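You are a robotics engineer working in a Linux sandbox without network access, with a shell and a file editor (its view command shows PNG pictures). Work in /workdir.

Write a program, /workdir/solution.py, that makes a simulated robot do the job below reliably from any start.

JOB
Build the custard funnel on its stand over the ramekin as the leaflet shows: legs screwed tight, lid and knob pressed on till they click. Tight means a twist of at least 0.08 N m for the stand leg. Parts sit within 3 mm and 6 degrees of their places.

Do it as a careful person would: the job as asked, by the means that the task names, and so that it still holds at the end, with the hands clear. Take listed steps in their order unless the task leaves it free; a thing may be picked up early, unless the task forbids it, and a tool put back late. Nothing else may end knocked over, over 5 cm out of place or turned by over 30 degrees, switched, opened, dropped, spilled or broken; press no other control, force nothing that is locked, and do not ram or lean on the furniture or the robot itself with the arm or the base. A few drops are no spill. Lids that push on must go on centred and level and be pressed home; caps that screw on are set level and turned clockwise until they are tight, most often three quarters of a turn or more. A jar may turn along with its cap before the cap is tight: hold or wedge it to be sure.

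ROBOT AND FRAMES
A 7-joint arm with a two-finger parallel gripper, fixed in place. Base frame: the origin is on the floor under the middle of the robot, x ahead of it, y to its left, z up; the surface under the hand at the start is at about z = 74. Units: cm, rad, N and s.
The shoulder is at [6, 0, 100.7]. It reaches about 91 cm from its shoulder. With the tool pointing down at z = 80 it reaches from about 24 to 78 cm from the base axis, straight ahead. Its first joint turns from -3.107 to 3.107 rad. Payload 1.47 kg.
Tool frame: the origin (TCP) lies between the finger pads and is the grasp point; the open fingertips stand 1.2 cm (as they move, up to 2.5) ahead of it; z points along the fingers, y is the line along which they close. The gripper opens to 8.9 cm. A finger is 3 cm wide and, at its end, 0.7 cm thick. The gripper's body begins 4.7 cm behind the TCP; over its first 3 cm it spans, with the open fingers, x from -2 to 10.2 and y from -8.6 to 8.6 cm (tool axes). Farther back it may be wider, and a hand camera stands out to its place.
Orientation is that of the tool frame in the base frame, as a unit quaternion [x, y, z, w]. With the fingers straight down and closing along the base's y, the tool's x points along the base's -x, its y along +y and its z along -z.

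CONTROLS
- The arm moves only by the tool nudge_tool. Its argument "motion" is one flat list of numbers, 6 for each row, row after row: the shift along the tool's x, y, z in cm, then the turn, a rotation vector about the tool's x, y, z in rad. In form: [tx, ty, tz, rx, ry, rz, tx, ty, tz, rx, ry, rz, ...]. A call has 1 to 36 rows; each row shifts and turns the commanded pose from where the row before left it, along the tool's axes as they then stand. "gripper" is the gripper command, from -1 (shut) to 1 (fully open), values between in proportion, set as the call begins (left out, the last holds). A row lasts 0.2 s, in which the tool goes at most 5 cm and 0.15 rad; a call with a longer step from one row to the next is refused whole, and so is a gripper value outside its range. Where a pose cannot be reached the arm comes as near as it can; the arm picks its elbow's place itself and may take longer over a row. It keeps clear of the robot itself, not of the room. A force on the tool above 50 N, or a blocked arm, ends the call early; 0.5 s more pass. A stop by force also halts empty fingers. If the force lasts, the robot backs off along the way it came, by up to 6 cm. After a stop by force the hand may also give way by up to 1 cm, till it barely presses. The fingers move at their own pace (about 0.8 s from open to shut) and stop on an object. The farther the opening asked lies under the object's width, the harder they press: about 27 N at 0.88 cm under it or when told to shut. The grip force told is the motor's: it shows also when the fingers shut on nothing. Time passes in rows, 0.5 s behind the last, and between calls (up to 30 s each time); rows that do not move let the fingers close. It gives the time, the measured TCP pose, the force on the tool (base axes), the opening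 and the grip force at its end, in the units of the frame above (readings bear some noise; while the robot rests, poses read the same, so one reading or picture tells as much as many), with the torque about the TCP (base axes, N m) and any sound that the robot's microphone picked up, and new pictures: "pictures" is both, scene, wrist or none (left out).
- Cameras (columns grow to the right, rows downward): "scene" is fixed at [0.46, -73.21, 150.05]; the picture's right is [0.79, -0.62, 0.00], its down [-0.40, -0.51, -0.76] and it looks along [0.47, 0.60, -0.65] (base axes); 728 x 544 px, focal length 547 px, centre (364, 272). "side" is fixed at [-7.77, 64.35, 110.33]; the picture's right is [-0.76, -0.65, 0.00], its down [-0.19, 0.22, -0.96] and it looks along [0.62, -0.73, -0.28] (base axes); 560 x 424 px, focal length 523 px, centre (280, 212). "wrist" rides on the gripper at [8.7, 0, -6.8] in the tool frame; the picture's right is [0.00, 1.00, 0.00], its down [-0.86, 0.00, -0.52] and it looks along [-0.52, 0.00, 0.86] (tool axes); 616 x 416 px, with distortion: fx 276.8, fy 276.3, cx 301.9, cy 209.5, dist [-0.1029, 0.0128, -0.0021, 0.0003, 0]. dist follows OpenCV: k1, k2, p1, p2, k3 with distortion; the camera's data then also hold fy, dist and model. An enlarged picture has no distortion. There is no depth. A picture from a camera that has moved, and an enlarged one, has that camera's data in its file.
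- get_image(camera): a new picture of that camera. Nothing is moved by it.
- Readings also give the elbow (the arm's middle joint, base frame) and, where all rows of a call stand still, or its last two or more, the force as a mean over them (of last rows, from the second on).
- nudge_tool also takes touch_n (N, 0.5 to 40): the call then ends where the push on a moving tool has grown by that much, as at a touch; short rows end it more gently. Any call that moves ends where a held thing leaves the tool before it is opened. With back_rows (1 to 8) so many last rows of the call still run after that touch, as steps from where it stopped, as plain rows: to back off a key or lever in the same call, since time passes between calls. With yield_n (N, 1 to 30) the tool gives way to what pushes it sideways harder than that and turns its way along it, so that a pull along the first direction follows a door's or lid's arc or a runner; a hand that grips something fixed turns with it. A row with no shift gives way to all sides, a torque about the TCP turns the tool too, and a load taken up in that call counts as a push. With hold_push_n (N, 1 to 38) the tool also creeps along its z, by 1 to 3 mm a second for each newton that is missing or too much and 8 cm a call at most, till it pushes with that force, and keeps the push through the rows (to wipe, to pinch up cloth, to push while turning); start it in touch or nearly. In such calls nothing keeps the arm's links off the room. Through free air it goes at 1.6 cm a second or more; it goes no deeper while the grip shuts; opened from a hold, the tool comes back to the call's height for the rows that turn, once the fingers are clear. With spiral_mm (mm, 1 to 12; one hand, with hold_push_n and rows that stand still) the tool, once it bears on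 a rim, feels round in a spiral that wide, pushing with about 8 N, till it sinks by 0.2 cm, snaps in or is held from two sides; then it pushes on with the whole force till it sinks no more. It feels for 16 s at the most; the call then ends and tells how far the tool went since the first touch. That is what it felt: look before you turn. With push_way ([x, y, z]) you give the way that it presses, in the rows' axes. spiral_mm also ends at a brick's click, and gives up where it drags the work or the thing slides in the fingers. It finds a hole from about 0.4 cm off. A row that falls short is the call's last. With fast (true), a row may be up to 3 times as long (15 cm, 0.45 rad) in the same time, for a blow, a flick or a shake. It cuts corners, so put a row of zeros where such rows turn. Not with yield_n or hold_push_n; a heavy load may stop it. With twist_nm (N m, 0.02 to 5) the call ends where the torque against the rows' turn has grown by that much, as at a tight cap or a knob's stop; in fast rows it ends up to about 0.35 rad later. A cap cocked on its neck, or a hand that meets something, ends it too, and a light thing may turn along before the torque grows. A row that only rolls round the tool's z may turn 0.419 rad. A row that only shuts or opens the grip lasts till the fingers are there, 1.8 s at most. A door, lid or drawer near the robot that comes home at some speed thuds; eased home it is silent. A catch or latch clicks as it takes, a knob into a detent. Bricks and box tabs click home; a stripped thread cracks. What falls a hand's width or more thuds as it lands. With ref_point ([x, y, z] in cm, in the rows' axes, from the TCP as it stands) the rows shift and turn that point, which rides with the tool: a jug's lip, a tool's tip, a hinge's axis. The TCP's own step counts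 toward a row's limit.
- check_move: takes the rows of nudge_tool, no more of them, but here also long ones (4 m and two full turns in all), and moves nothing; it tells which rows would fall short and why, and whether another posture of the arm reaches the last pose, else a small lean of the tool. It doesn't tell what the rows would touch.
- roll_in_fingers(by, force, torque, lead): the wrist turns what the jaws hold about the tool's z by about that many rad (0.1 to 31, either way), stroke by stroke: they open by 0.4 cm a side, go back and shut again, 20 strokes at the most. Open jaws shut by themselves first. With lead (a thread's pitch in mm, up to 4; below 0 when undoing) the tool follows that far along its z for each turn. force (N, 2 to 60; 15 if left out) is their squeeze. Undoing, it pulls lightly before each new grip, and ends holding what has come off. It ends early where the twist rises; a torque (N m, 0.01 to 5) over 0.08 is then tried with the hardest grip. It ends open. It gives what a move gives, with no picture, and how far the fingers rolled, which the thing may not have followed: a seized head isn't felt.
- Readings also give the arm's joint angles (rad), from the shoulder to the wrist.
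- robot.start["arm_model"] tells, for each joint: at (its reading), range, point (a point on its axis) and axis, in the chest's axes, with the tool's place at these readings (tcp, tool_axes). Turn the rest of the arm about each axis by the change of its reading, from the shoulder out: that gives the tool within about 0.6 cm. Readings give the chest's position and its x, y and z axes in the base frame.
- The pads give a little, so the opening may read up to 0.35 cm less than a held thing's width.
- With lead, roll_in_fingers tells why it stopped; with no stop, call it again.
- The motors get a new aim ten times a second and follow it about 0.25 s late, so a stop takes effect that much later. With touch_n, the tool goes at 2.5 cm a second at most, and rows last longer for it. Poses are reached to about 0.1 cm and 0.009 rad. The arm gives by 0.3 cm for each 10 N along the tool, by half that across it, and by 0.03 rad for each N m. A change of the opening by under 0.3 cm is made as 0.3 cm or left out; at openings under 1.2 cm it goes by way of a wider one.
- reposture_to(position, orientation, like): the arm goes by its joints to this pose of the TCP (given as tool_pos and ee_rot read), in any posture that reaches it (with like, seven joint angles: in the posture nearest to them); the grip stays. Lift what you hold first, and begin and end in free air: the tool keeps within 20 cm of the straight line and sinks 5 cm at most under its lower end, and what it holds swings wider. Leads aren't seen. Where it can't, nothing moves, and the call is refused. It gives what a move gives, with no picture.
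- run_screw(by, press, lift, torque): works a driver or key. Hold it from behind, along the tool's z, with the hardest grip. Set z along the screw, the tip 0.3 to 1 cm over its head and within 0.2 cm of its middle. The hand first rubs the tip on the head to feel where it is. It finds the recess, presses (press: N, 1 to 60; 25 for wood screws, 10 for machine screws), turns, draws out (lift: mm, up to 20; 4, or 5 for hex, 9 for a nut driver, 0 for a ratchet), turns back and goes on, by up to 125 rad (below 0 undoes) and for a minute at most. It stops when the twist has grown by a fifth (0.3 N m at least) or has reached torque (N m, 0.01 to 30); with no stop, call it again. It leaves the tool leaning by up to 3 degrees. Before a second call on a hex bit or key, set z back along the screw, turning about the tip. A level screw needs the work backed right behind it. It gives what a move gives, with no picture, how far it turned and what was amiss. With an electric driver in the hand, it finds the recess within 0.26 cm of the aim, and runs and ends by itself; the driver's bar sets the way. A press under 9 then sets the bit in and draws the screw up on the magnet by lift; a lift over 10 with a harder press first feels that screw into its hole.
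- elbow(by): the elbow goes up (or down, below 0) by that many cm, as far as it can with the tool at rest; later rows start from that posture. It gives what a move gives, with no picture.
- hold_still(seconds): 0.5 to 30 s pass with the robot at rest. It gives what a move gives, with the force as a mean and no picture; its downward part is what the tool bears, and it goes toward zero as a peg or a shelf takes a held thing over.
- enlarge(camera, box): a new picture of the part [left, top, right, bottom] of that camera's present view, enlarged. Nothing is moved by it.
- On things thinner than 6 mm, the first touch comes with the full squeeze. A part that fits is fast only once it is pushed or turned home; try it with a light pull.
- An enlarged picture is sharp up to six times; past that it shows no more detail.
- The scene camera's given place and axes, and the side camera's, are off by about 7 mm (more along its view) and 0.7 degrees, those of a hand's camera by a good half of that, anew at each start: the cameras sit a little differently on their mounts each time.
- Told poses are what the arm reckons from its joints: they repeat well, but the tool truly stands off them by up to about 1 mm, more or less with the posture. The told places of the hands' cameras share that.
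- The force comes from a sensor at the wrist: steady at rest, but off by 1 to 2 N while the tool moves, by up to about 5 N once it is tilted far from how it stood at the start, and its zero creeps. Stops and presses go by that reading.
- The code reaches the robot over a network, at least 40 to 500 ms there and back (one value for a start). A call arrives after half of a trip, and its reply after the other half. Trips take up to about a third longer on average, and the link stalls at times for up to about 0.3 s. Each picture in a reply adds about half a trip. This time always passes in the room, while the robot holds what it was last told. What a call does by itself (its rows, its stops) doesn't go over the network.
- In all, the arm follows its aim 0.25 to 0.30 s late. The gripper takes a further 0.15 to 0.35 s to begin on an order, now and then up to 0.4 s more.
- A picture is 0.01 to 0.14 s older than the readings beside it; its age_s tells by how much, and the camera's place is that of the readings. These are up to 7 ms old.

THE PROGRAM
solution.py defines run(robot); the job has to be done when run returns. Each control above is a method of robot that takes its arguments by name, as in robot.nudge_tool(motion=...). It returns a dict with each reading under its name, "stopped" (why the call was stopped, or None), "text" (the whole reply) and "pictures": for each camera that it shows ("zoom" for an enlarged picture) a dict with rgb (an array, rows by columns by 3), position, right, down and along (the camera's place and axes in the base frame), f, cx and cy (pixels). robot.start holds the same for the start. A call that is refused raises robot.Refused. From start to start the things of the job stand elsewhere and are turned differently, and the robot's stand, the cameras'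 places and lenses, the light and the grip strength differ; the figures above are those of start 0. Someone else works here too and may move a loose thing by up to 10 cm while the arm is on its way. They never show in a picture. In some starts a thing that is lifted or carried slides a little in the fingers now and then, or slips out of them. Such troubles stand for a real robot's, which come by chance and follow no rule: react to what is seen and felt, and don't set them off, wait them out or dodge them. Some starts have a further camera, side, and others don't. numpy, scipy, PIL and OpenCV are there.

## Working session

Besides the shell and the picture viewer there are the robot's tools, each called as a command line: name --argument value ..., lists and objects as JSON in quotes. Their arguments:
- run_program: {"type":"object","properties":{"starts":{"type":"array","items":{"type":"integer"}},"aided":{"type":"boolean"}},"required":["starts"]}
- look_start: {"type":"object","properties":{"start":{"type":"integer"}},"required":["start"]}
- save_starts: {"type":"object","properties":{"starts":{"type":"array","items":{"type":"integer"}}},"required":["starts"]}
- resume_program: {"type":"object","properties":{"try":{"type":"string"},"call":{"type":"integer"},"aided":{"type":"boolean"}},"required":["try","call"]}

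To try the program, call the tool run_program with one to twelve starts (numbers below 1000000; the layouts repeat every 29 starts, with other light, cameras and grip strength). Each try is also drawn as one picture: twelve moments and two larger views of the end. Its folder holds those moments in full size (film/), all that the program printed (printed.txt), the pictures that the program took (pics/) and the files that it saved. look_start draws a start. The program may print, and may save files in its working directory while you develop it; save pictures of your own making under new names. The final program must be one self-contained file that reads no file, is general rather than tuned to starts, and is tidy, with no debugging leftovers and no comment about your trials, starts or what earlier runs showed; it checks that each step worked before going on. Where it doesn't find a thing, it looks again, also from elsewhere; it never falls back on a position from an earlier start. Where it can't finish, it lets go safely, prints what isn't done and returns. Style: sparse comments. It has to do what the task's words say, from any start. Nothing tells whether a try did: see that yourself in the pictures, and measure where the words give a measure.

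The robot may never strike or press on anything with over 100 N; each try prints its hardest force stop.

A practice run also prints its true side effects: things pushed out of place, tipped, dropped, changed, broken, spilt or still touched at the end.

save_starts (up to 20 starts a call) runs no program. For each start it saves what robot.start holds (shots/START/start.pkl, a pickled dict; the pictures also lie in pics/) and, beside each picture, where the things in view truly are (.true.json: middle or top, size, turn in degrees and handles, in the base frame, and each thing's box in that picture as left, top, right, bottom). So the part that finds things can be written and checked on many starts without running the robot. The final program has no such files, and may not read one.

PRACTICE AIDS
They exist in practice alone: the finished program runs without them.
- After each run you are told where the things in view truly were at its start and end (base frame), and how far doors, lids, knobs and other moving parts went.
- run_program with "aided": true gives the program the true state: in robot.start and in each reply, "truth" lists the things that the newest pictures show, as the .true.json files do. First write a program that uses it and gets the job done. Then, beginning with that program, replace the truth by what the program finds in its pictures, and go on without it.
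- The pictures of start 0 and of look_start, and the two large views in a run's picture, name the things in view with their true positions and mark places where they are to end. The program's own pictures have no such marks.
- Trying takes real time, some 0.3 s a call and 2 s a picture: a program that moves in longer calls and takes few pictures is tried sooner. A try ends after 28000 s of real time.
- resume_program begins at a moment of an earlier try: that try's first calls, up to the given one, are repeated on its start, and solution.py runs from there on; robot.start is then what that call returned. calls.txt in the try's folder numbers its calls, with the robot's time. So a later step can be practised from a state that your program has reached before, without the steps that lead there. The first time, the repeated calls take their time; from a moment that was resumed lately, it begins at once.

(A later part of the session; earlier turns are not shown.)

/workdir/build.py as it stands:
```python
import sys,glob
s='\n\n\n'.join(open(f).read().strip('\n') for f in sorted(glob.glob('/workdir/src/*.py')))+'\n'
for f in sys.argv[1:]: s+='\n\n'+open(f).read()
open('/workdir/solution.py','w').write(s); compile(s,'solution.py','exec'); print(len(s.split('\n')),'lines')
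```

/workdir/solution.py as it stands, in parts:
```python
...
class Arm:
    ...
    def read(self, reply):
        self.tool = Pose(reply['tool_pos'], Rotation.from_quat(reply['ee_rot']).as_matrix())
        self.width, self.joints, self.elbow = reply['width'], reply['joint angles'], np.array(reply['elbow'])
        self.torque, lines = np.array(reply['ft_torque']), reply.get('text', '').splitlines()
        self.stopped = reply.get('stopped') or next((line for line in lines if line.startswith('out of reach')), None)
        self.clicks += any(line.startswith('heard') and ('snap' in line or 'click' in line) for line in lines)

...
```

run_program --starts '[49,50,53,54,55,57,2,4]' --aided true

```text
start 49: the program ran to its end; ended at 979 s after 458 calls; force stops 0; side effects: none; picture: runs/030_start49/film.png
truly, at the start (base frame, cm): stand foot middle [46.5, 40.2, 75.1], turned 100.0 degrees; orange ramekin middle [21.0, 36.3, 77.3], turned -140.0 degrees; stand ring middle [16.1, 58.5, 76.3], turned -45.0 degrees; steel funnel middle [31.5, 52.3, 80.8], turned -45.0 degrees; plunger middle [63.2, 31.3, 82.4], turned -46.0 degrees; strainer disc middle [49.1, 13.2, 76.6], turned 19.0 degrees; coil spring middle [75.5, 11.5, 76.5], turned -95.0 degrees; spring collar middle [72.2, 21.9, 76.1], turned -46.0 degrees; finger bar middle [64.7, 17.5, 76.2], turned -46.0 degrees; stand leg middle [22.5, 72.0, 82.7], turned -45.0 degrees; stand leg middle [26.7, 67.7, 82.7], turned -45.0 degrees; stand leg middle [31.0, 63.5, 82.7], turned -45.0 degrees; funnel lid middle [57.0, -0.1, 76.1], turned 91.0 degrees; plunger knob middle [67.3, 7.5, 76.4], turned -95.0 degrees; funnel valve board middle [62.5, 15.4, 75.6], turned -46.0 degrees
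truly, at the end (base frame, cm): stand foot middle [46.4, 40.2, 75.1], turned 100.0 degrees; orange ramekin middle [46.3, 40.2, 77.6], turned -161.0 degrees; stand ring middle [46.7, 41.1, 89.8], turned -20.0 degrees; steel funnel middle [46.3, 40.2, 86.6], turned -42.0 degrees; plunger middle [46.4, 40.2, 88.6], turned -19.0 degrees; strainer disc middle [46.3, 40.2, 90.0], turned 81.0 degrees; coil spring middle [46.3, 40.2, 89.6], turned -52.0 degrees; spring collar middle [46.4, 40.2, 91.6], turned 2.0 degrees; finger bar middle [46.4, 40.2, 94.4], turned -21.0 degrees; stand leg middle [50.6, 35.1, 83.1], turned 18.0 degrees; stand leg middle [39.9, 39.1, 83.1], turned 105.0 degrees; stand leg middle [48.7, 46.4, 83.1], turned 105.0 degrees; funnel lid middle [46.3, 40.2, 92.7], turned 145.0 degrees; plunger knob middle [46.4, 40.2, 96.4], turned -73.0 degrees; funnel stand board middle [22.5, 55.7, 76.7], turned -45.0 degrees; funnel leaflet middle [70.2, 48.6, 87.3], turned -44.0 degrees
strainer: the way was cut short: stopped in row 11: the held thing left the tool; the commanded pose is now the measured one
The funnel is built.

start 50: the program ran to its end; ended at 1044 s after 468 calls; force stops 0; side effects: none; picture: runs/030_start50/film.png
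truly, at the start (base frame, cm): stand foot middle [39.0, 33.1, 75.1], turned 80.0 degrees; orange ramekin middle [16.9, 38.1, 77.3], turned -45.0 degrees; stand ring middle [11.2, 54.3, 76.3], turned -45.0 degrees; steel funnel middle [26.6, 48.2, 80.8], turned -45.0 degrees; plunger middle [59.6, 27.8, 82.4], turned -45.0 degrees; strainer disc middle [41.2, 9.5, 76.6], turned 84.0 degrees; coil spring middle [71.7, 4.2, 76.5], turned -59.0 degrees; spring collar middle [68.8, 18.6, 76.1], turned -45.0 degrees; finger bar middle [61.4, 14.0, 76.2], turned -45.0 degrees; stand leg middle [17.6, 67.8, 82.7], turned -45.0 degrees; stand leg middle [21.8, 63.6, 82.7], turned -45.0 degrees; stand leg middle [26.0, 59.3, 82.7], turned -45.0 degrees; funnel lid middle [58.4, 3.8, 76.1], turned 53.0 degrees; plunger knob middle [79.0, 26.8, 75.2], turned -44.0 degrees; funnel stand board middle [17.6, 51.5, 76.7], turned -45.0 degrees
truly, at the end (base frame, cm): stand foot middle [38.8, 32.9, 75.1], turned 80.0 degrees; orange ramekin middle [38.9, 32.9, 77.6], turned -84.0 degrees; stand ring middle [39.2, 32.1, 89.8], turned -160.0 degrees; steel funnel middle [38.9, 33.0, 86.6], turned -86.0 degrees; plunger middle [38.9, 33.1, 88.6], turned -18.0 degrees; strainer disc middle [38.9, 33.1, 90.0], turned 119.0 degrees; coil spring middle [38.9, 33.1, 89.6], turned -1.0 degrees; spring collar middle [38.8, 33.1, 91.6], turned -27.0 degrees; finger bar middle [38.9, 33.1, 94.4], turned -40.0 degrees; stand leg middle [41.1, 26.7, 83.1], turned 37.0 degrees; stand leg middle [32.4, 34.1, 83.1], turned 40.0 degrees; stand leg middle [43.1, 38.0, 83.1], turned 96.0 degrees; funnel lid middle [38.9, 33.0, 92.7], turned 86.0 degrees; plunger knob middle [38.9, 33.1, 96.4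], turned -57.0 degrees; funnel stand board middle [17.6, 51.6, 76.7], turned -45.0 degrees; funnel leaflet middle [59.1, 57.4, 87.3], turned -47.0 degrees
The funnel is built.

start 53: the program ran to its end; ended at 1214 s after 474 calls; force stops 0; side effects: none; picture: runs/030_start53/film.png
truly, at the start (base frame, cm): stand foot middle [47.9, 26.5, 75.1], turned 117.0 degrees; orange ramekin middle [25.1, 31.7, 77.3], turned -21.0 degrees; stand ring middle [23.3, 52.7, 76.3], turned -47.0 degrees; steel funnel middle [38.6, 46.0, 80.8], turned -47.0 degrees; plunger middle [70.2, 24.3, 82.4], turned -45.0 degrees; strainer disc middle [59.3, 12.9, 76.6], turned 143.0 degrees; coil spring middle [56.8, -3.5, 74.6], turned -48.0 degrees; spring collar middle [79.4, 15.1, 76.1], turned -45.0 degrees; finger bar middle [72.0, 10.5, 76.2], turned -45.0 degrees; stand leg middle [30.1, 66.0, 82.7], turned -47.0 degrees; stand leg middle [34.2, 61.6, 82.7], turned -47.0 degrees; stand leg middle [38.4, 57.2, 82.7], turned -47.0 degrees; funnel lid middle [67.5, -8.0, 76.1], turned 73.0 degrees; plunger knob middle [88.8, -4.3, 75.2], turned 67.0 degrees; funnel stand board middle [29.6, 49.7, 76.7], turned -47.0 degrees
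truly, at the end (base frame, cm): stand foot middle [47.8, 26.5, 75.1], turned 118.0 degrees; orange ramekin middle [47.7, 26.5, 77.6], turned -43.0 degrees; stand ring middle [48.6, 26.1, 89.8], turned -122.0 degrees; steel funnel middle [47.8, 26.6, 86.6], turned -75.0 degrees; plunger middle [47.8, 26.7, 88.6], turned -25.0 degrees; strainer disc middle [47.8, 26.6, 90.0], turned 161.0 degrees; coil spring middle [47.8, 26.7, 89.6], turned -137.0 degrees; spring collar middle [47.8, 26.7, 91.6], turned -30.0 degrees; finger bar middle [47.8, 26.7, 94.4], turned 118.0 degrees; stand leg middle [53.3, 23.0, 83.1], turned 78.0 degrees; stand leg middle [41.9, 23.5, 83.1], turned 82.0 degrees; stand leg middle [48.0, 33.1, 83.1], turned 89.0 degrees; funnel lid middle [47.8, 26.6, 92.7], turned 95.0 degrees; plunger knob middle [47.9, 26.7, 96.4], turned -154.0 degrees; funnel stand board middle [29.6, 49.7, 76.7], turned -47.0 degrees
knob: it needs another grip
The funnel is built.

start 54: the program ran to its end; ended at 1070 s after 458 calls; force stops 0; side effects: none; picture: runs/030_start54/film.png
truly, at the start (base frame, cm): stand foot middle [34.3, -14.8, 75.1], turned 179.0 degrees; orange ramekin middle [28.4, 5.0, 77.3], turned 3.0 degrees; stand ring middle [36.3, 18.7, 76.3], turned -86.0 degrees; steel funnel middle [43.8, 3.9, 80.8], turned -86.0 degrees; plunger middle [50.3, -31.3, 82.4], turned -89.0 degrees; strainer disc middle [36.9, -31.5, 76.6], turned -133.0 degrees; coil spring middle [59.0, -49.7, 75.6], turned 75.0 degrees; spring collar middle [50.6, -44.3, 76.1], turned -89.0 degrees; finger bar middle [42.1, -42.5, 76.2], turned -89.0 degrees; stand leg middle [50.1, 24.6, 82.7], turned -86.0 degrees; stand leg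 middle [50.4, 18.6, 82.7], turned -86.0 degrees; stand leg middle [50.8, 12.6, 82.7], turned -86.0 degrees; funnel lid middle [29.3, -57.0, 76.1], turned 154.0 degrees; plunger knob middle [40.7, -50.5, 76.4], turned -116.0 degrees; funnel leaflet middle [73.6, -11.9, 87.3], turned -82.0 degrees; funnel stand board middle [39.3, 12.4, 76.7], turned -86.0 degrees
truly, at the end (base frame, cm): stand foot middle [34.3, -14.7, 75.1], turned 180.0 degrees; orange ramekin middle [34.3, -14.6, 77.6], turned -55.0 degrees; stand ring middle [34.4, -15.7, 89.8], turned 180.0 degrees; steel funnel middle [34.4, -14.8, 86.6], turned -103.0 degrees; plunger middle [34.5, -14.8, 88.6], turned -80.0 degrees; strainer disc middle [34.5, -14.8, 90.0], turned -121.0 degrees; coil spring middle [34.5, -14.9, 89.6], turned 85.0 degrees; spring collar middle [34.5, -14.8, 91.6], turned -49.0 degrees; finger bar middle [34.5, -14.9, 94.4], turned -59.0 degrees; stand leg middle [34.3, -21.3, 83.1], turned 17.0 degrees; stand leg middle [28.6, -11.4, 83.1], turned 36.0 degrees; stand leg middle [40.0, -11.4, 83.1], turned 38.0 degrees; funnel lid middle [34.4, -14.8, 92.7], turned 172.0 degrees; plunger knob middle [34.5, -14.8, 96.4], turned -100.0 degrees; funnel valve board middle [39.1, -42.6, 75.6], turned -89.0 degrees
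lid: the way was cut short: stopped in row 5: the held thing left the tool; the commanded pose is now the measured one
The funnel is built.

start 55: the program ran to its end; ended at 1029 s after 443 calls; force stops 0; side effects: none; picture: runs/030_start55/film.png
truly, at the start (base frame, cm): stand foot middle [46.0, -18.9, 75.1], turned -24.0 degrees; orange ramekin middle [35.4, 0.2, 77.3], turned 2.0 degrees; stand ring middle [43.3, 16.5, 76.3], turned -89.0 degrees; steel funnel middle [50.1, 1.4, 80.8], turned -89.0 degrees; plunger middle [56.8, -37.5, 82.4], turned -90.0 degrees; strainer disc middle [37.6, -39.5, 76.6], turned 129.0 degrees; coil spring middle [45.4, -49.6, 76.5], turned 14.0 degrees; spring collar middle [56.8, -50.5, 76.1], turned -90.0 degrees; finger bar middle [48.3, -48.5, 76.2], turned -90.0 degrees; stand leg middle [57.2, 21.8, 82.7], turned -89.0 degrees; stand leg middle [57.3, 15.8, 82.7], turned -89.0 degrees; stand leg middle [57.4, 9.8, 82.7], turned -89.0 degrees; funnel lid middle [30.2, -53.5, 76.1], turned -1.0 degrees; plunger knob middle [65.2, -50.5, 75.5], turned -58.0 degrees; funnel stand board middle [45.9, 10.1, 76.7], turned -89.0 degrees
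truly, at the end (base frame, cm): stand foot middle [45.9, -18.9, 75.1], turned -25.0 degrees; orange ramekin middle [45.9, -18.8, 77.6], turned 3.0 degrees; stand ring middle [46.5, -19.7, 89.8], turned -145.0 degrees; steel funnel middle [45.9, -18.9, 86.6], turned -116.0 degrees; plunger middle [46.0, -18.9, 88.6], turned -70.0 degrees; strainer disc middle [45.9, -18.9, 90.0], turned 171.0 degrees; coil spring middle [45.9, -18.9, 89.6], turned 13.0 degrees; spring collar middle [46.0, -18.9, 91.6], turned -75.0 degrees; finger bar middle [46.0, -18.9, 94.4], turned -84.0 degrees; stand leg middle [49.7, -24.3, 83.1], turned 29.0 degrees; stand leg middle [39.4, -19.5, 83.1], turned 32.0 degrees; stand leg middle [48.7, -12.9, 83.1], turned 34.0 degrees; funnel lid middle [45.9, -18.9, 92.7], turned 49.0 degrees; plunger knob middle [46.0, -18.9, 96.4], turned -53.0 degrees; funnel stand board middle [45.9, 10.1, 76.7], turned -89.0 degrees; funnel leaflet middle [78.5, -18.9, 87.3], turned -95.0 degrees
The funnel is built.

start 57: the program ran to its end; ended at 1164 s after 518 calls; force stops 0; side effects: none; picture: runs/030_start57/film.png
truly, at the start (base frame, cm): stand foot middle [43.7, -16.2, 75.1], turned -79.0 degrees; orange ramekin middle [30.4, 2.5, 77.3], turned -39.0 degrees; stand ring middle [37.9, 19.2, 76.3], turned -93.0 degrees; steel funnel middle [43.7, 3.6, 80.8], turned -93.0 degrees; plunger middle [51.4, -32.4, 82.4], turned -90.0 degrees; strainer disc middle [33.7, -32.7, 76.6], turned -56.0 degrees; coil spring middle [39.4, -54.8, 76.5], turned -1.0 degrees; spring collar middle [51.3, -45.4, 76.1], turned -90.0 degrees; finger bar middle [42.8, -43.3, 76.2], turned -90.0 degrees; stand leg middle [52.2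, 23.5, 82.7], turned -93.0 degrees; stand leg middle [51.9, 17.6, 82.7], turned -93.0 degrees; stand leg middle [51.6, 11.6, 82.7], turned -93.0 degrees; funnel lid middle [26.0, -50.1, 76.1], turned -14.0 degrees; plunger knob middle [54.0, -58.0, 76.4], turned -67.0 degrees; funnel stand board middle [40.2, 12.6, 76.7], turned -93.0 degrees
truly, at the end (base frame, cm): stand foot middle [43.5, -16.1, 75.1], turned -79.0 degrees; orange ramekin middle [43.5, -16.2, 77.6], turned -100.0 degrees; stand ring middle [43.3, -17.0, 89.8], turned 161.0 degrees; steel funnel middle [43.6, -16.1, 86.6], turned -108.0 degrees; plunger middle [43.6, -16.2, 88.7], turned -75.0 degrees; strainer disc middle [43.6, -16.1, 90.0], turned -15.0 degrees; coil spring middle [43.5, -16.2, 89.6], turned 49.0 degrees; spring collar middle [43.6, -16.2, 91.6], turned -56.0 degrees; finger bar middle [43.7, -16.2, 94.4], turned -78.0 degrees; stand leg middle [41.4, -22.4, 83.1], turned 20.0 degrees; stand leg middle [39.2, -11.1, 83.1], turned 42.0 degrees; stand leg middle [50.0, -14.9, 83.1], turned 51.0 degrees; funnel lid middle [43.6, -16.1, 92.7], turned 24.0 degrees; plunger knob middle [43.6, -16.2, 96.4], turned -82.0 degrees; funnel stand board middle [40.2, 12.6, 76.7], turned -93.0 degrees; funnel leaflet middle [70.6, -27.2, 87.3], turned -99.0 degrees
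funnel: it does not go down
The funnel is built.

start 2: the program ran to its end; ended at 1075 s after 461 calls; force stops 0; side effects: none; picture: runs/030_start2/film.png
truly, at the start (base frame, cm): stand foot middle [54.0, -2.4, 75.1], turned -98.0 degrees; orange ramekin middle [40.9, 14.8, 77.3], turned -87.0 degrees; stand ring middle [47.4, 30.7, 76.3], turned -87.0 degrees; steel funnel middle [54.9, 15.8, 80.8], turned -87.0 degrees; plunger middle [60.2, -21.5, 82.4], turned -84.0 degrees; strainer disc middle [42.9, -23.3, 76.6], turned 80.0 degrees; coil spring middle [51.4, -47.8, 76.5], turned 178.0 degrees; spring collar middle [61.5, -34.4, 76.1], turned -84.0 degrees; finger bar middle [52.9, -33.3, 76.2], turned -84.0 degrees; stand leg middle [61.1, 36.5, 82.7], turned -87.0 degrees; stand leg middle [61.5, 30.5, 82.7], turned -87.0 degrees; stand leg middle [61.9, 24.5, 82.7], turned -87.0 degrees; funnel lid middle [37.2, -45.1, 76.1], turned -21.0 degrees; plunger knob middle [64.8, -38.2, 76.4], turned -163.0 degrees; funnel stand board middle [50.4, 24.3, 76.7], turned -87.0 degrees; funnel leaflet middle [82.6, -9.7, 87.3], turned -86.0 degrees
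truly, at the end (base frame, cm): stand foot middle [54.0, -2.3, 75.1], turned -98.0 degrees; orange ramekin middle [54.1, -2.4, 77.6], turned 177.0 degrees; stand ring middle [55.0, -2.4, 89.8], turned -98.0 degrees; steel funnel middle [54.1, -2.3, 86.6], turned -123.0 degrees; plunger middle [54.2, -2.2, 88.6], turned -78.0 degrees; strainer disc middle [54.1, -2.3, 90.0], turned 118.0 degrees; coil spring middle [54.2, -2.3, 89.6], turned -109.0 degrees; spring collar middle [54.2, -2.2, 91.6], turned -54.0 degrees; finger bar middle [54.2, -2.3, 94.4], turned 82.0 degrees; stand leg middle [50.0, -7.5, 83.1], turned -17.0 degrees; stand leg middle [51.6, 3.8, 83.1], turned 51.0 degrees; stand leg middle [60.6, -3.3, 83.1], turned 51.0 degrees; funnel lid middle [54.1, -2.3, 92.7], turned 40.0 degrees; plunger knob middle [54.2, -2.2, 96.4], turned -136.0 degrees; funnel leaflet middle [82.6, -9.7, 87.3], turned -86.0 degrees; funnel valve board middle [49.9, -33.6, 75.6], turned -84.0 degrees
The funnel is built.

start 4: the program ran to its end; ended at 1086 s after 511 calls; force stops 0; side effects: none; picture: runs/030_start4/film.png
truly, at the start (base frame, cm): stand foot middle [34.5, -18.5, 75.1], turned -170.0 degrees; orange ramekin middle [29.0, -0.1, 77.3], turned -91.0 degrees; stand ring middle [36.8, 15.2, 76.3], turned -91.0 degrees; steel funnel middle [43.0, -0.2, 80.8], turned -91.0 degrees; plunger middle [51.3, -37.9, 82.4], turned -90.0 degrees; strainer disc middle [40.9, -36.9, 76.6], turned 40.0 degrees; coil spring middle [38.5, -59.0, 76.5], turned 28.0 degrees; spring collar middle [51.3, -50.9, 76.1], turned -90.0 degrees; finger bar middle [42.8, -48.8, 76.2], turned -90.0 degrees; stand leg middle [50.9, 19.9, 82.7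], turned -91.0 degrees; stand leg middle [50.8, 13.9, 82.7], turned -91.0 degrees; stand leg middle [50.6, 7.9, 82.7], turned -91.0 degrees; funnel lid middle [30.3, -58.0, 76.1], turned -105.0 degrees; plunger knob middle [27.9, -47.6, 76.4], turned -59.0 degrees; funnel stand board middle [39.2, 8.7, 76.7], turned -91.0 degrees
truly, at the end (base frame, cm): stand foot middle [34.4, -18.6, 75.1], turned -170.0 degrees; orange ramekin middle [34.5, -18.6, 77.6], turned -118.0 degrees; stand ring middle [34.7, -19.5, 89.8], turned -170.0 degrees; steel funnel middle [34.6, -18.5, 86.6], turned -119.0 degrees; plunger middle [34.6, -18.5, 88.6], turned -74.0 degrees; strainer disc middle [34.6, -18.5, 90.0], turned 37.0 degrees; coil spring middle [34.6, -18.5, 89.6], turned 90.0 degrees; spring collar middle [34.7, -18.5, 91.6], turned -51.0 degrees; finger bar middle [34.6, -18.5, 94.4], turned -111.0 degrees; stand leg middle [35.5, -25.1, 83.1], turned 11.0 degrees; stand leg middle [28.3, -16.3, 83.1], turned 9.0 degrees; stand leg middle [39.5, -14.4, 83.1], turned 30.0 degrees; funnel lid middle [34.6, -18.5, 92.7], turned -88.0 degrees; plunger knob middle [34.7, -18.5, 96.4], turned -12.0 degrees; funnel stand board middle [39.2, 8.6, 76.7], turned -91.0 degrees
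funnel: it does not go down
The funnel is built.
```

```bash
cd /workdir && ls && ls src dev && python3 build.py && wc -l solution.py && python3 -c "import ast;ast.parse(open('solution.py').read())" && python3 -m pyflakes solution.py 2>/dev/null | head
```

```text
build.py
dev
pics
runs
shots
solution.py
src
start0
summ.py
dev:
aid1.py
base0.py
base1.py
cal0.py
fix0.pkl
fix1.pkl
fix5.pkl
fixA.pkl
hook.py
inject.py
load.py
mont.py
o.sh
p.sh
prof.py
prof2.py
r_full.py
r_survey.py
resume.py
show.py
sub.py
t_bar.py
t_cal.py
t_col.py
t_far.py
t_grip.py
t_lie.py
t_off.py
t_plan.py
t_rod.py
t_s25.py
t_scan.py
t_spr.py
t_state.py
track.py
vis0.py
x1.py
x2.py
x3.py

src:
10_geom.py
20_solids.py
25_parts.py
30_vision.py
35_search.py
40_arm.py
50_bench.py
55_find.py
58_plan.py
60_job.py
1707 lines
1706 solution.py
```

```bash
cd /workdir && sed -n 1,520p solution.py
```

```text
"""Builds the custard funnel on its stand, guided by the hand camera and the wrist force."""
from collections import namedtuple
from contextlib import suppress
from functools import cached_property
from itertools import product

import cv2
import numpy as np
from scipy.spatial.transform import Rotation

PI = np.pi
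EX, EY, UP = np.eye(3)
FLIP = np.diag([1., -1., -1.])
SHOULDER = np.array([6., 0., 100.7])
TABLE, BOARD = 74.0, 74.9


# ---------------------------------------------------------------- geometry

def rot(v):
    return cv2.Rodrigues(np.asarray(v, float))[0]


def rotvec(R):
    return Rotation.from_matrix(R).as_rotvec()


def rz(a):
    return rot([0, 0, a])


def wrap(a, period=2 * PI):
    return (a + period / 2) % period - period / 2


def norm(v):
    return np.linalg.norm(v, axis=-1)


def unit(v):
    return v / (norm(v)[..., None] + 1e-12)


def radial(a):
    return np.stack([np.cos(a), np.sin(a), np.zeros_like(a, float)], -1)


def bearing(v):
    return np.arctan2(v[1], v[0])


def azimuth(p):
    return bearing(p - SHOULDER)


def at_height(p, z):
    return np.array([p[0], p[1], z], float)


def swing(a, b):
    """The shortest rotation that takes direction a to direction b."""
    axis = np.cross(a, b)
    return rot(unit(axis) * np.arctan2(norm(axis), np.dot(a, b)))


def attitude(heading, lean=0.):
    """Tool axes with the camera's side toward heading and the fingers leaning that way."""
    return rz(heading) @ rot([0, -lean, 0]) @ FLIP


class Pose:
    def __init__(self, p=(0, 0, 0), R=np.eye(3)):
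        self.p, self.R = np.array(p, float), R

    def __call__(self, points):
        return np.asarray(points, float) @ self.R.T + self.p

    def __matmul__(self, other):
        return Pose(self(other.p), self.R @ other.R)

    @property
    def inv(self):
        return Pose(-self.p @ self.R, self.R.T)

    @property
    def axis(self):
        return self.R[:, 2]

    @property
    def tilt(self):
        return np.arccos(np.clip(self.R[2, 2], -1, 1))

    @property
    def yaw(self):
        return bearing(self.R[:, 0])

    def shifted(self, d):
        return Pose(self.p + d, self.R)

    def turned(self, R, about):
        return Pose(about + R @ (self.p - about), R @ self.R)


# ---------------------------------------------------------------- shapes

class Prism:
    """An upright prism on a convex polygon."""

    def __init__(self, corners, z0, z1, colour='steel'):
        self.corners = np.array([[x, y, 0.] for x, y in corners])
        self.z, self.colour = (z0, z1), colour
        self.step = np.roll(self.corners, -1, 0) - self.corners
        self.normal = unit(np.cross(self.step, UP))

    def span(self, P, way, margin=0.):
        """Where the rays P + t * way, t from 0 to 1, enter and leave."""
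        normals = np.r_[self.normal, [UP, -UP]]
        limits = np.r_[(self.corners * self.normal).sum(1), self.z[1], -self.z[0]] - margin
        rate = way @ normals.T + 1e-9
        t = (limits - P @ normals.T) / rate
        return np.where(rate < 0, t, 0).max(1).clip(0), np.where(rate > 0, t, 1).min(1).clip(None, 1)

    def hides(self, P, eye):
        enter, leave = self.span(P, eye - P, 0.02)
        return enter < leave

    @staticmethod
    def line(p, d, gap):
        n = max(1, int(norm(d) / gap + 0.5))
        return p + (np.arange(n)[:, None] + 0.5) / n * d

    def edges(self, eye, gap):
        z0, z1 = self.z
        front = ((eye - self.corners) * self.normal).sum(1) > 0
        for k, (c, d) in enumerate(zip(self.corners, self.step)):
            for p, way, seen in ((c + z0 * UP, d, front[k] or eye[2] < z0), (c + z1 * UP, d, front[k] or eye[2] > z1),
                                 (c + z0 * UP, (z1 - z0) * UP, front[k] or front[k - 1])):
                if seen:
                    P = self.line(p, way, gap)
                    yield P, np.tile(unit(way), (len(P), 1))

    def faces(self, gap):
        z0, z1 = self.z
        for c, d, n in zip(self.corners, self.step, self.normal):
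            P = (self.line(c, d, gap)[:, None] + self.line(z0 * UP, (z1 - z0) * UP, gap)).reshape(-1, 3)
            yield P, np.tile(n, (len(P), 1))
        low, high = self.corners.min(0), self.corners.max(0)
        P = (self.line(low, (high - low) * EX, gap)[:, None] + self.line(0, (high - low) * EY, gap)).reshape(-1, 3)
        for z, n in ((z0, -UP), (z1, UP)):
            yield P + z * UP, np.tile(n, (len(P), 1))


def box(x0, x1, y0, y1, z0, z1, colour='steel'):
    return Prism([(x0, y0), (x1, y0), (x1, y1), (x0, y1)], z0, z1, colour)


class Lathe:
    """A solid of revolution. Profile rows are (r, z) or, for a corner that shows no edge, (r, z, 0)."""
    CELL = 0.02

    def __init__(self, profile, colour='steel', at=(0, 0, 0)):
        self.rz = np.array([q[:2] for q in profile], float)
        self.sharp = [len(q) == 2 for q in profile]
        self.at, self.colour = np.array(at, float), colour
        self.step = np.roll(self.rz, -1, 0) - self.rz
        self.normal = unit(self.step[:, ::-1] * [1, -1])
        (_, z0), (r, z1) = self.rz.min(0), self.rz.max(0)
        self.bounds, self.low = box(-r, r, -r, r, z0, z1), np.array([-0.2, z0 - 0.2])
        cells = np.round((self.rz - self.low) / self.CELL).astype(np.int32)
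        cells[self.rz[:, 0] == 0, 0] = 0
        grid = cv2.fillPoly(np.zeros(cells.max(0)[::-1] + 10, np.uint8), [cells], 1)
        self.grid = cv2.erode(grid, np.ones((5, 5))).astype(bool)

    def hides(self, P, eye):
        P, way = P - self.at, eye - P
        enter, leave = self.bounds.span(P, way)
        hit = enter < leave
        if hit.any():
            steps = int(((leave - enter) * norm(way))[hit].max() / 0.1) + 2
            Q = P[hit] + np.linspace(enter[hit], leave[hit], steps)[..., None] * way[hit]
            i = ((np.hypot(Q[..., 0], Q[..., 1]) - self.low[0]) / self.CELL + 0.5).astype(int)
            j = ((Q[..., 2] - self.low[1]) / self.CELL + 0.5).astype(int)
            hit[hit] = self.grid[j, np.minimum(i, self.grid.shape[1] - 1)].any(0)
        return hit

    @staticmethod
    def circle(r, gap):
        return radial(np.linspace(0, 2 * PI, max(10, int(2 * PI * r / gap)), endpoint=False))

    def edges(self, eye, gap):
        eye = eye - self.at
        for k, (r, z) in enumerate(self.rz):
            (nr, nz), (dr, dz) = self.normal[k], self.step[k]
            if r > 0:
                U = self.circle(r, gap)
                before, after = [n[0] * (U @ eye - r) + n[1] * (eye[2] - z) > 0 for n in self.normal[[k - 1, k]]]
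                U = U[before | after if self.sharp[k] else before != after]
                yield r * U + z * UP + self.at, U[:, [1, 0, 2]] * [-1, 1, 0]
            if nr > 0.05:
                c = (r - nz * (eye[2] - z) / nr) / (norm(eye[:2]) + 1e-9)
                n = int(np.hypot(dr, dz) / gap + 0.5)
                if abs(c) < 1 and n:
                    s = (np.arange(n)[:, None] + 0.5) / n
                    for u in radial(bearing(eye) + np.arccos(c) * np.array([-1, 1])):
                        yield (r + s * dr) * u + (z + s * dz) * UP + self.at, np.tile(unit(dr * u + dz * UP), (n, 1))

    def faces(self, gap):
        for q, d, n in zip(self.rz, self.step, self.normal):
            count = int(norm(d) / gap + 0.7)
            for s in (np.arange(count) + 0.5) / max(count, 1):
                r, z = q + s * d
                if r > 0:
                    U = self.circle(r, gap)
                    yield r * U + z * UP + self.at, n[0] * U + n[1] * UP


def cylinder(r, z0, z1, colour='steel'):
    return Lathe([(0, z0), (r, z0), (r, z1), (0, z1)], colour)


class Coil:
    """A wire helix; it hides nothing."""
    colour = 'steel'

    def __init__(self, radius, wire, height, turns):
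        self.radius, self.wire, self.height, self.turns = radius, wire, height, turns

    def hides(self, P, eye):
        return np.zeros(len(P), bool)

    def curve(self, gap):
        s = np.linspace(0, 1, int(2 * PI * self.radius * self.turns / gap))
        a, rise = 2 * PI * self.turns * s, self.height - 2 * self.wire
        P = self.radius * radial(a) + (self.wire + rise * s)[:, None] * UP
        return P, unit(2 * PI * self.turns * self.radius * radial(a + PI / 2) + rise * UP)

    def edges(self, eye, gap):
        P, T = self.curve(2 * gap)
        for side in (-1, 1):
            yield P + side * self.wire * unit(np.cross(T, eye - P)), T

    def faces(self, gap):
        P, _ = self.curve(gap)
        yield P, unit(P * [1, 1, 0])


class Shape:
    """Solids in one frame; a part's origin lies at the bottom of its axis as it is fitted."""

    def __init__(self, *solids, gap=0.4):
        self.solids, self.gap = solids, gap

    @cached_property
    def clouds(self):
        eyes = np.array([[1e3, 1, 1e3], [-1e3, -1, -1e3]])
        return [np.concatenate([P for eye in eyes for P, _ in s.edges(eye, 1.5 * self.gap)] +
                               [P for P, _ in s.faces(2 * self.gap)]) for s in self.solids]

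    @cached_property
    def cloud(self):
        return np.concatenate(self.clouds)

    @cached_property
    def middle(self):
        return UP * (self.cloud[:, 2].min() + self.cloud[:, 2].max()) / 2

    @cached_property
    def size(self):
        return np.ptp(self.cloud, axis=0).max()

    @cached_property
    def radius(self):
        return norm(self.cloud[:, :2]).max()


class Thing:
    """A shape at a pose."""

    def __init__(self, shape, pose):
        self.shape, self.pose = shape, pose

    @property
    def cloud(self):
        return self.pose(self.shape.cloud)

    @property
    def middle(self):
        return self.pose(self.shape.middle)

    def moved(self, motion):
        return Thing(self.shape, motion @ self.pose)

    def hides(self, P, eye):
        back = self.pose.inv
        P, eye = back(P), back(eye)
        return np.any([s.hides(P, eye) for s in self.shape.solids], 0)

    def outline(self, eye, gap):
        """Points and tangents of the edges that face that eye."""
        found = [e for s in self.shape.solids for e in s.edges(self.pose.inv(eye), gap)]
        P, T = map(np.concatenate, zip(*found))
        seen = ~self.hides(self.pose(P), eye)
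        return self.pose(P[seen]), T[seen] @ self.pose.R.T

    def skin(self, eye, gap):
        """Points and colours of the faces that this eye sees."""
        found = [(P, N, np.full(len(P), COLOURS.index(s.colour))) for s in self.shape.solids for P, N in s.faces(gap)]
        P, N, colour = map(np.concatenate, zip(*found))
        front = (unit(self.pose.inv(eye) - P) * N).sum(1) > 0.25
        P, colour = self.pose(P[front]), colour[front]
        seen = ~self.hides(P, eye)
        return P[seen], colour[seen]


# ---------------------------------------------------------------- the parts

COLOURS = ['steel', 'speck', 'blue', 'orange', 'red', 'brass', 'white', 'black']
THIRDS = 2 * PI / 3 * np.arange(3)
ROUND = PI / 8 * np.arange(16)
LEG_SPOTS = 6.62 * radial(THIRDS)
HEXAGON = (0.808 * radial(PI / 6 + PI / 3 * np.arange(6)))[:, :2]

SHAPES = {
    'foot': Shape(
        Lathe([(0, 0), (8, 0), (8, 1.1), (7.9, 1.2, 0), (4.68, 1.2), (4.68, 1.7), (4.37, 1.7), (4.25, 1.6), (4.25, 1.2),
               (0, 1.2)], 'blue'),
        *[Lathe([(0.42, 1.2), (0.95, 1.2), (0.95, 2.2), (0.57, 2.2), (0.42, 2.08)], 'brass', at) for at in LEG_SPOTS]),
    'ramekin': Shape(
        Lathe([(0, 0), (4.07, 0), (4.3, 4.2, 0), (4.4, 4.4, 0), (4.4, 4.68, 0), (4.28, 4.8), (4.13, 4.8, 0), (4.03, 4.7),
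               (3.78, 0.5), (0, 0.5)], 'orange')),
    'leg': Shape(
        Lathe([(0, 0), (0.3, 0), (0.4, 0.1, 0), (0.4, 0.8, 0), (0, 0.8)]),
        Prism(HEXAGON, 0.8, 14, 'speck'),
        Lathe([(0, 14), (0.3, 14), (0.3, 15.15, 0), (0.16, 15.4), (0, 15.4)])),
    'ring': Shape(
        Lathe([(4.6, 0), (5.85, 0), (5.85, 0.8), (4.72, 0.8), (4.6, 0.68)], 'blue'),
        *[Lathe([(0.36, 0.1), (0.5, 0), (1.15, 0), (1.15, 0.8), (0.52, 0.8), (0.36, 0.64)], 'blue', at)
          for at in LEG_SPOTS]),
    'funnel': Shape(
        Lathe([(0.3, 0, 0), (0.6, 0), (0.6, 0.8, 0), (4.48, 7.45, 0), (4.48, 9.2), (5.2, 9.2), (5.2, 9.5), (4.48, 9.5),
               (4.48, 11.2), (4.3, 11.2), (4.3, 7.45), (0.3, 1, 0)])),
    'plunger': Shape(
        Lathe([(0, 2.4), (0.86, 2.4), (0.92, 2.85, 0), (0.36, 3.55), (0, 3.55)], 'red'),
        Lathe([(0, 0), (0.18, 0), (0.3, 0.2, 0), (0.3, 6.55), (0.7, 6.55), (0.7, 6.9), (0.3, 6.9), (0.3, 14.7, 0),
               (0.18, 14.9), (0, 14.9)], 'speck')),
    'strainer': Shape(
        Lathe([(1.2, 0), (4.12, 0), (4.12, 0.98), (3.82, 0.98), (3.82, 0.28), (1.5, 0.28), (1.5, 3.52), (1.2, 3.52)],
              'white')),
    'spring': Shape(Coil(0.54, 0.06, 3.2, 8)),
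    'collar': Shape(
        Lathe([(0.36, 0), (0.9, 0), (0.9, 0.75, 0), (0.85, 0.8), (0.49, 0.8), (0.36, 0.68)], 'brass')),
    'lid': Shape(
        Lathe([(0.35, 0.7), (4.55, 0.7), (4.55, 0), (4.87, 0), (4.87, 0.95), (1.31, 0.95), (1.31, 2.4), (0.35, 2.4)], 'blue')),
    'bar': Shape(box(-0.88, 0.88, -3.8, 3.8, 0, 1, 'black'), cylinder(0.48, 0.8, 1, 'black')),
    'knob': Shape(
        Lathe([(0, 0), (0.88, 0), (0.88, 1.1), (1.33, 1.8, 0), (1.2, 2.62, 0), (0.75, 2.98, 0), (0, 3)], 'red')),
}
SPECK = Shape(cylinder(0.6, 0, 3.2, 'speck'))
LEAFLET = Shape(box(-0.05, 0.05, -21, 21, 0.6, 30.8, 'white'), gap=0.8)
TRAY = Shape(box(-16, 16, -15, 15, 0, BOARD - TABLE))
HOLDERS = {'leg': Shape(cylinder(1.25, 0, 2.9)), 'plunger': Shape(cylinder(1.4, 0, 2.2)),
           'funnel': Shape(cylinder(3.9, -0.3, 4.4)), 'ring': Shape(cylinder(5.5, -1, -0.2))}
STAND_TRAY = {'leg 1': (11.5, -0.5, 1), 'leg 2': (11.5, 5.5, 1), 'leg 3': (11.5, 11.5, 1), 'ring': (-3.5, 6.5, 1.9),
              'funnel': (4, -8.8, 1.2)}
VALVE_TRAY = {'plunger': (11.5, 11, 1), 'collar': (11.5, -2, 1.7), 'bar': (3, 0, 1.7)}
RODS = ('leg', 'plunger')
STEPS = ['ramekin', 'leg 1', 'leg 2', 'leg 3', 'ring', 'funnel', 'plunger', 'strainer', 'spring', 'collar', 'lid', 'bar',
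         'knob']

# seat, entry: heights over the foot's underside, when home and when just clear of what it goes onto.
# slack: how far over its seat a light push may end. drop: how far over it the part may be let go.
# period: the turn after which it looks the same (0 if round). lying: its tilts when it has fallen over.
Kind = namedtuple('Kind', 'seat entry slack drop period lying')
KINDS = {'foot': Kind(0, 0, 0, 0, 2 * PI / 3, ()),
         'ramekin': Kind(1.2, 2.7, 0.3, 0, 0, ()),
         'leg': Kind(1.4, 3.0, 0.76, 0, PI / 3, (PI / 2, 1.35, 1.8)),
         'ring': Kind(15.4, 17.6, 0.4, 0, 2 * PI / 3, ()),
         'funnel': Kind(7.0, 10.6, 0.35, 0, 0, (1.15,)),
         'plunger': Kind(7.2, 10.5, 0.4, 0, 0, (1.62, 1.4, 1.8)),
         'strainer': Kind(14.2, 22.9, 0.5, 1.0, 0, ()),
         'spring': Kind(14.1, 22.9, 1.0, 6.0, 0, (PI / 2,)),
         'collar': Kind(17.3, 22.9, 0.7, 3.6, 0, ()),
         'lid': Kind(17.5, 22.4, 0.55, 0.4, 0, ()),
         'bar': Kind(19.9, 22.9, 0.35, 1.0, PI, (PI / 2,)),
         'knob': Kind(20.9, 22.9, 0.5, 0.6, 0, (1.35,))}

# The pads meet the part at (radius, height) and reach up to depth past there, but not below floor.
Grip = namedtuple('Grip', 'radius height depth floor width opening')
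GRIPS = {'ramekin': Grip(3.98, 4.3, 2.9, 1.0, 0.55, 3.0),
         'leg': Grip(0, 12.5, 1.5, 0, 1.4, 3.2),
         'ring': Grip(6.06, 0.4, 0.8, -1, 3.2, 5.2),
         'funnel': Grip(4.26, 10.7, 1.05, 9.63, 0.5, 2.6),
         'plunger': Grip(0, 13.6, 1.5, 0, 0.6, 3.0),
         'strainer': Grip(0, 2.7, 1.1, 1.1, 3.0, 4.8),
         'spring': Grip(0, 2.2, 0.7, -2, 1.2, 3.0),
         'collar': Grip(0, 0.4, 0.95, -2, 1.75, 3.4),
         'lid': Grip(0, 1.8, 0.7, 1.1, 2.6, 4.4),
         'bar': Grip(0, 0.5, 1.0, -2, 1.8, 3.6),
         'knob': Grip(0, 1.9, 0.9, -2, 2.6, 4.4)}
END_GRIPS = {'spring': Grip(0, 1.6, 0.7, -9, 3.2, 4.8),
             'bar': Grip(0, 0.5, 1.0, -9, 7.6, 8.8),
             'knob': Grip(0, 1.5, 0.9, -9, 3.0, 4.6)}


def kind_of(name):
    return name.split()[0]


def is_fallen_rod(kind, pose):
    return kind in RODS and pose.tilt > 0.5


def stance(shape, level, tilt=0., yaw=0.):
    """The pose of a shape that rests on this level with its middle over the origin."""
    R = rz(yaw) @ rot([0, tilt, 0])
    return Pose(at_height(-R @ shape.middle, level - (shape.cloud @ R[2]).min()), R)


def stances(kind, levels, step, fallen=False):
    shape, period, lying = SHAPES[kind], KINDS[kind].period, KINDS[kind].lying

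    def turns(span, lever):
        return np.linspace(0, span, int(span * lever / (1.6 * step)) + 1, endpoint=False)

    found = [stance(shape, level, 0, a) for level in levels for a in turns(period, shape.radius)]
    for tilt in lying if fallen else ():
        span = PI if kind == 'spring' else 2 * PI
        found += [stance(shape, level, tilt, a) for level in (TABLE, BOARD) for a in turns(span, shape.size / 2)]
    return found


def fingertip(width):
    """How far the fingertips stand ahead of the TCP."""
    return np.sqrt(5.5 ** 2 - (width / 2 - 0.85) ** 2) - 2.96


def hand_boxes(width):
    """The hand as rows of (x0, x1, y0, y1, z0, z1) in the tool frame; fingers first."""
    y, z = width / 2, fingertip(width)
    finger = [(-1.5, 1.5, y, y + 0.7, z - 5.5, z), (-1.5, 1.5, y, y + 1.25, z - 5.5, z - 1.7),
              (-1.5, 1.5, y + 0.4, y + 2.6, -6, z - 4), (-1.5, 1.5, y + 0.4, y / 2 + 5.5, -9, z - 6)]
    mirrored = [(x0, x1, -y1, -y0, z0, z1) for x0, x1, y0, y1, z0, z1 in finger]
    body = [(-2, 2, -4, 4, -9, -4.7), (-4.5, 4.5, -5.5, 5.5, -26, -8), (-8, 0, -3, 3, -14, -7.5),
            (5.5, 10.8, -3, 3, -14, -4.9)]
    return np.array(finger + mirrored + body)


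# ---------------------------------------------------------------- pictures

PLANAR = np.array([1, 1, 0, 0, 0, 0.15])
LOOSELY = np.array([0.6, 0.6, 0.2, 0.1, 0.1, 0.2])
SURE = 0.24


def sample(image, uv, how=cv2.INTER_LINEAR):
    uv = uv.astype(np.float32)
    return cv2.remap(image, uv[..., 0], uv[..., 1], how)


class Shot:
    """One picture with its camera; `fix` corrects the told place of the camera."""

    def __init__(self, picture, fix=Pose(), covers=()):
        self.rgb = picture['rgb']
        u, _, vt = np.linalg.svd(np.column_stack([picture[k] for k in ('right', 'down', 'along')]))
        self.told = Pose(picture['position'], u @ vt)
        self.camera = self.told @ fix
        self.f = np.array([picture['f'], picture.get('fy', picture['f'])])
        self.centre = np.array([picture['cx'], picture['cy']]) - 0.5
        self.dist = picture.get('dist')
        self.size = np.array(self.rgb.shape[1::-1])
        self.covers, self.widened = list(covers), {}

    def project(self, P, camera=None):
        q = (camera or self.camera).inv(P)
        x = q[..., :2] / np.maximum(q[..., 2:], 0.5)
        if self.dist is not None:
            k1, k2, p1, p2 = self.dist[:4]
            a, b = np.moveaxis(np.clip(x, -2, 2), -1, 0)
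            r = a * a + b * b
            x = x * (1 + k1 * r + k2 * r * r)[..., None] + np.stack(
                [2 * p1 * a * b + p2 * (r + 2 * a * a), p1 * (r + 2 * b * b) + 2 * p2 * a * b], -1)
        return x * self.f + self.centre

    def shows(self, uv, margin=3):
        return ((uv > margin) & (uv < self.size - 1 - margin)).all(-1)

    def scale(self, p):
        """Pixels per cm at that point."""
        return self.f[0] / norm(p - self.camera.p)

    def across(self, P, T):
        t = unit(self.project(P + 0.02 * T) - self.project(P - 0.02 * T))
        return t[..., ::-1] * [1, -1]

    def clear(self, P, covers=()):
        """Which points are in the picture and behind nothing."""
        seen = self.shows(self.project(P))
        for thing in (*self.covers, *covers):
            if seen.any():
                seen[seen] = ~thing.hides(P[seen], self.camera.p)
        return seen

    def outline(self, things, covers=()):
        """Visible edge points of these things, their tangents, and which share of all they are."""
        found = []
        for thing in things:
            scale = self.scale(thing.middle)
            P, T = thing.outline(self.camera.p, max(min(thing.shape.size, 300 / scale) / 60, 2.5 / scale))
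            found.append((P, T, self.clear(P, [t for t in (*things, *covers) if t is not thing])))
        P, T, seen = map(np.concatenate, zip(*found))
        return P[seen], T[seen], seen.mean()

    def free_of(self, things):
        """A mask of the pixels that show none of these things."""
        free = np.ones(self.rgb.shape[:2], np.uint8)
        for thing in (*self.covers, *things):
            for P in thing.shape.clouds:
                hull = cv2.convexHull(np.clip(self.project(thing.pose(P)), -2000, 2000).astype(np.int32))
                cv2.polylines(cv2.fillConvexPoly(free, hull, 0), [hull], True, 0, 3)
```

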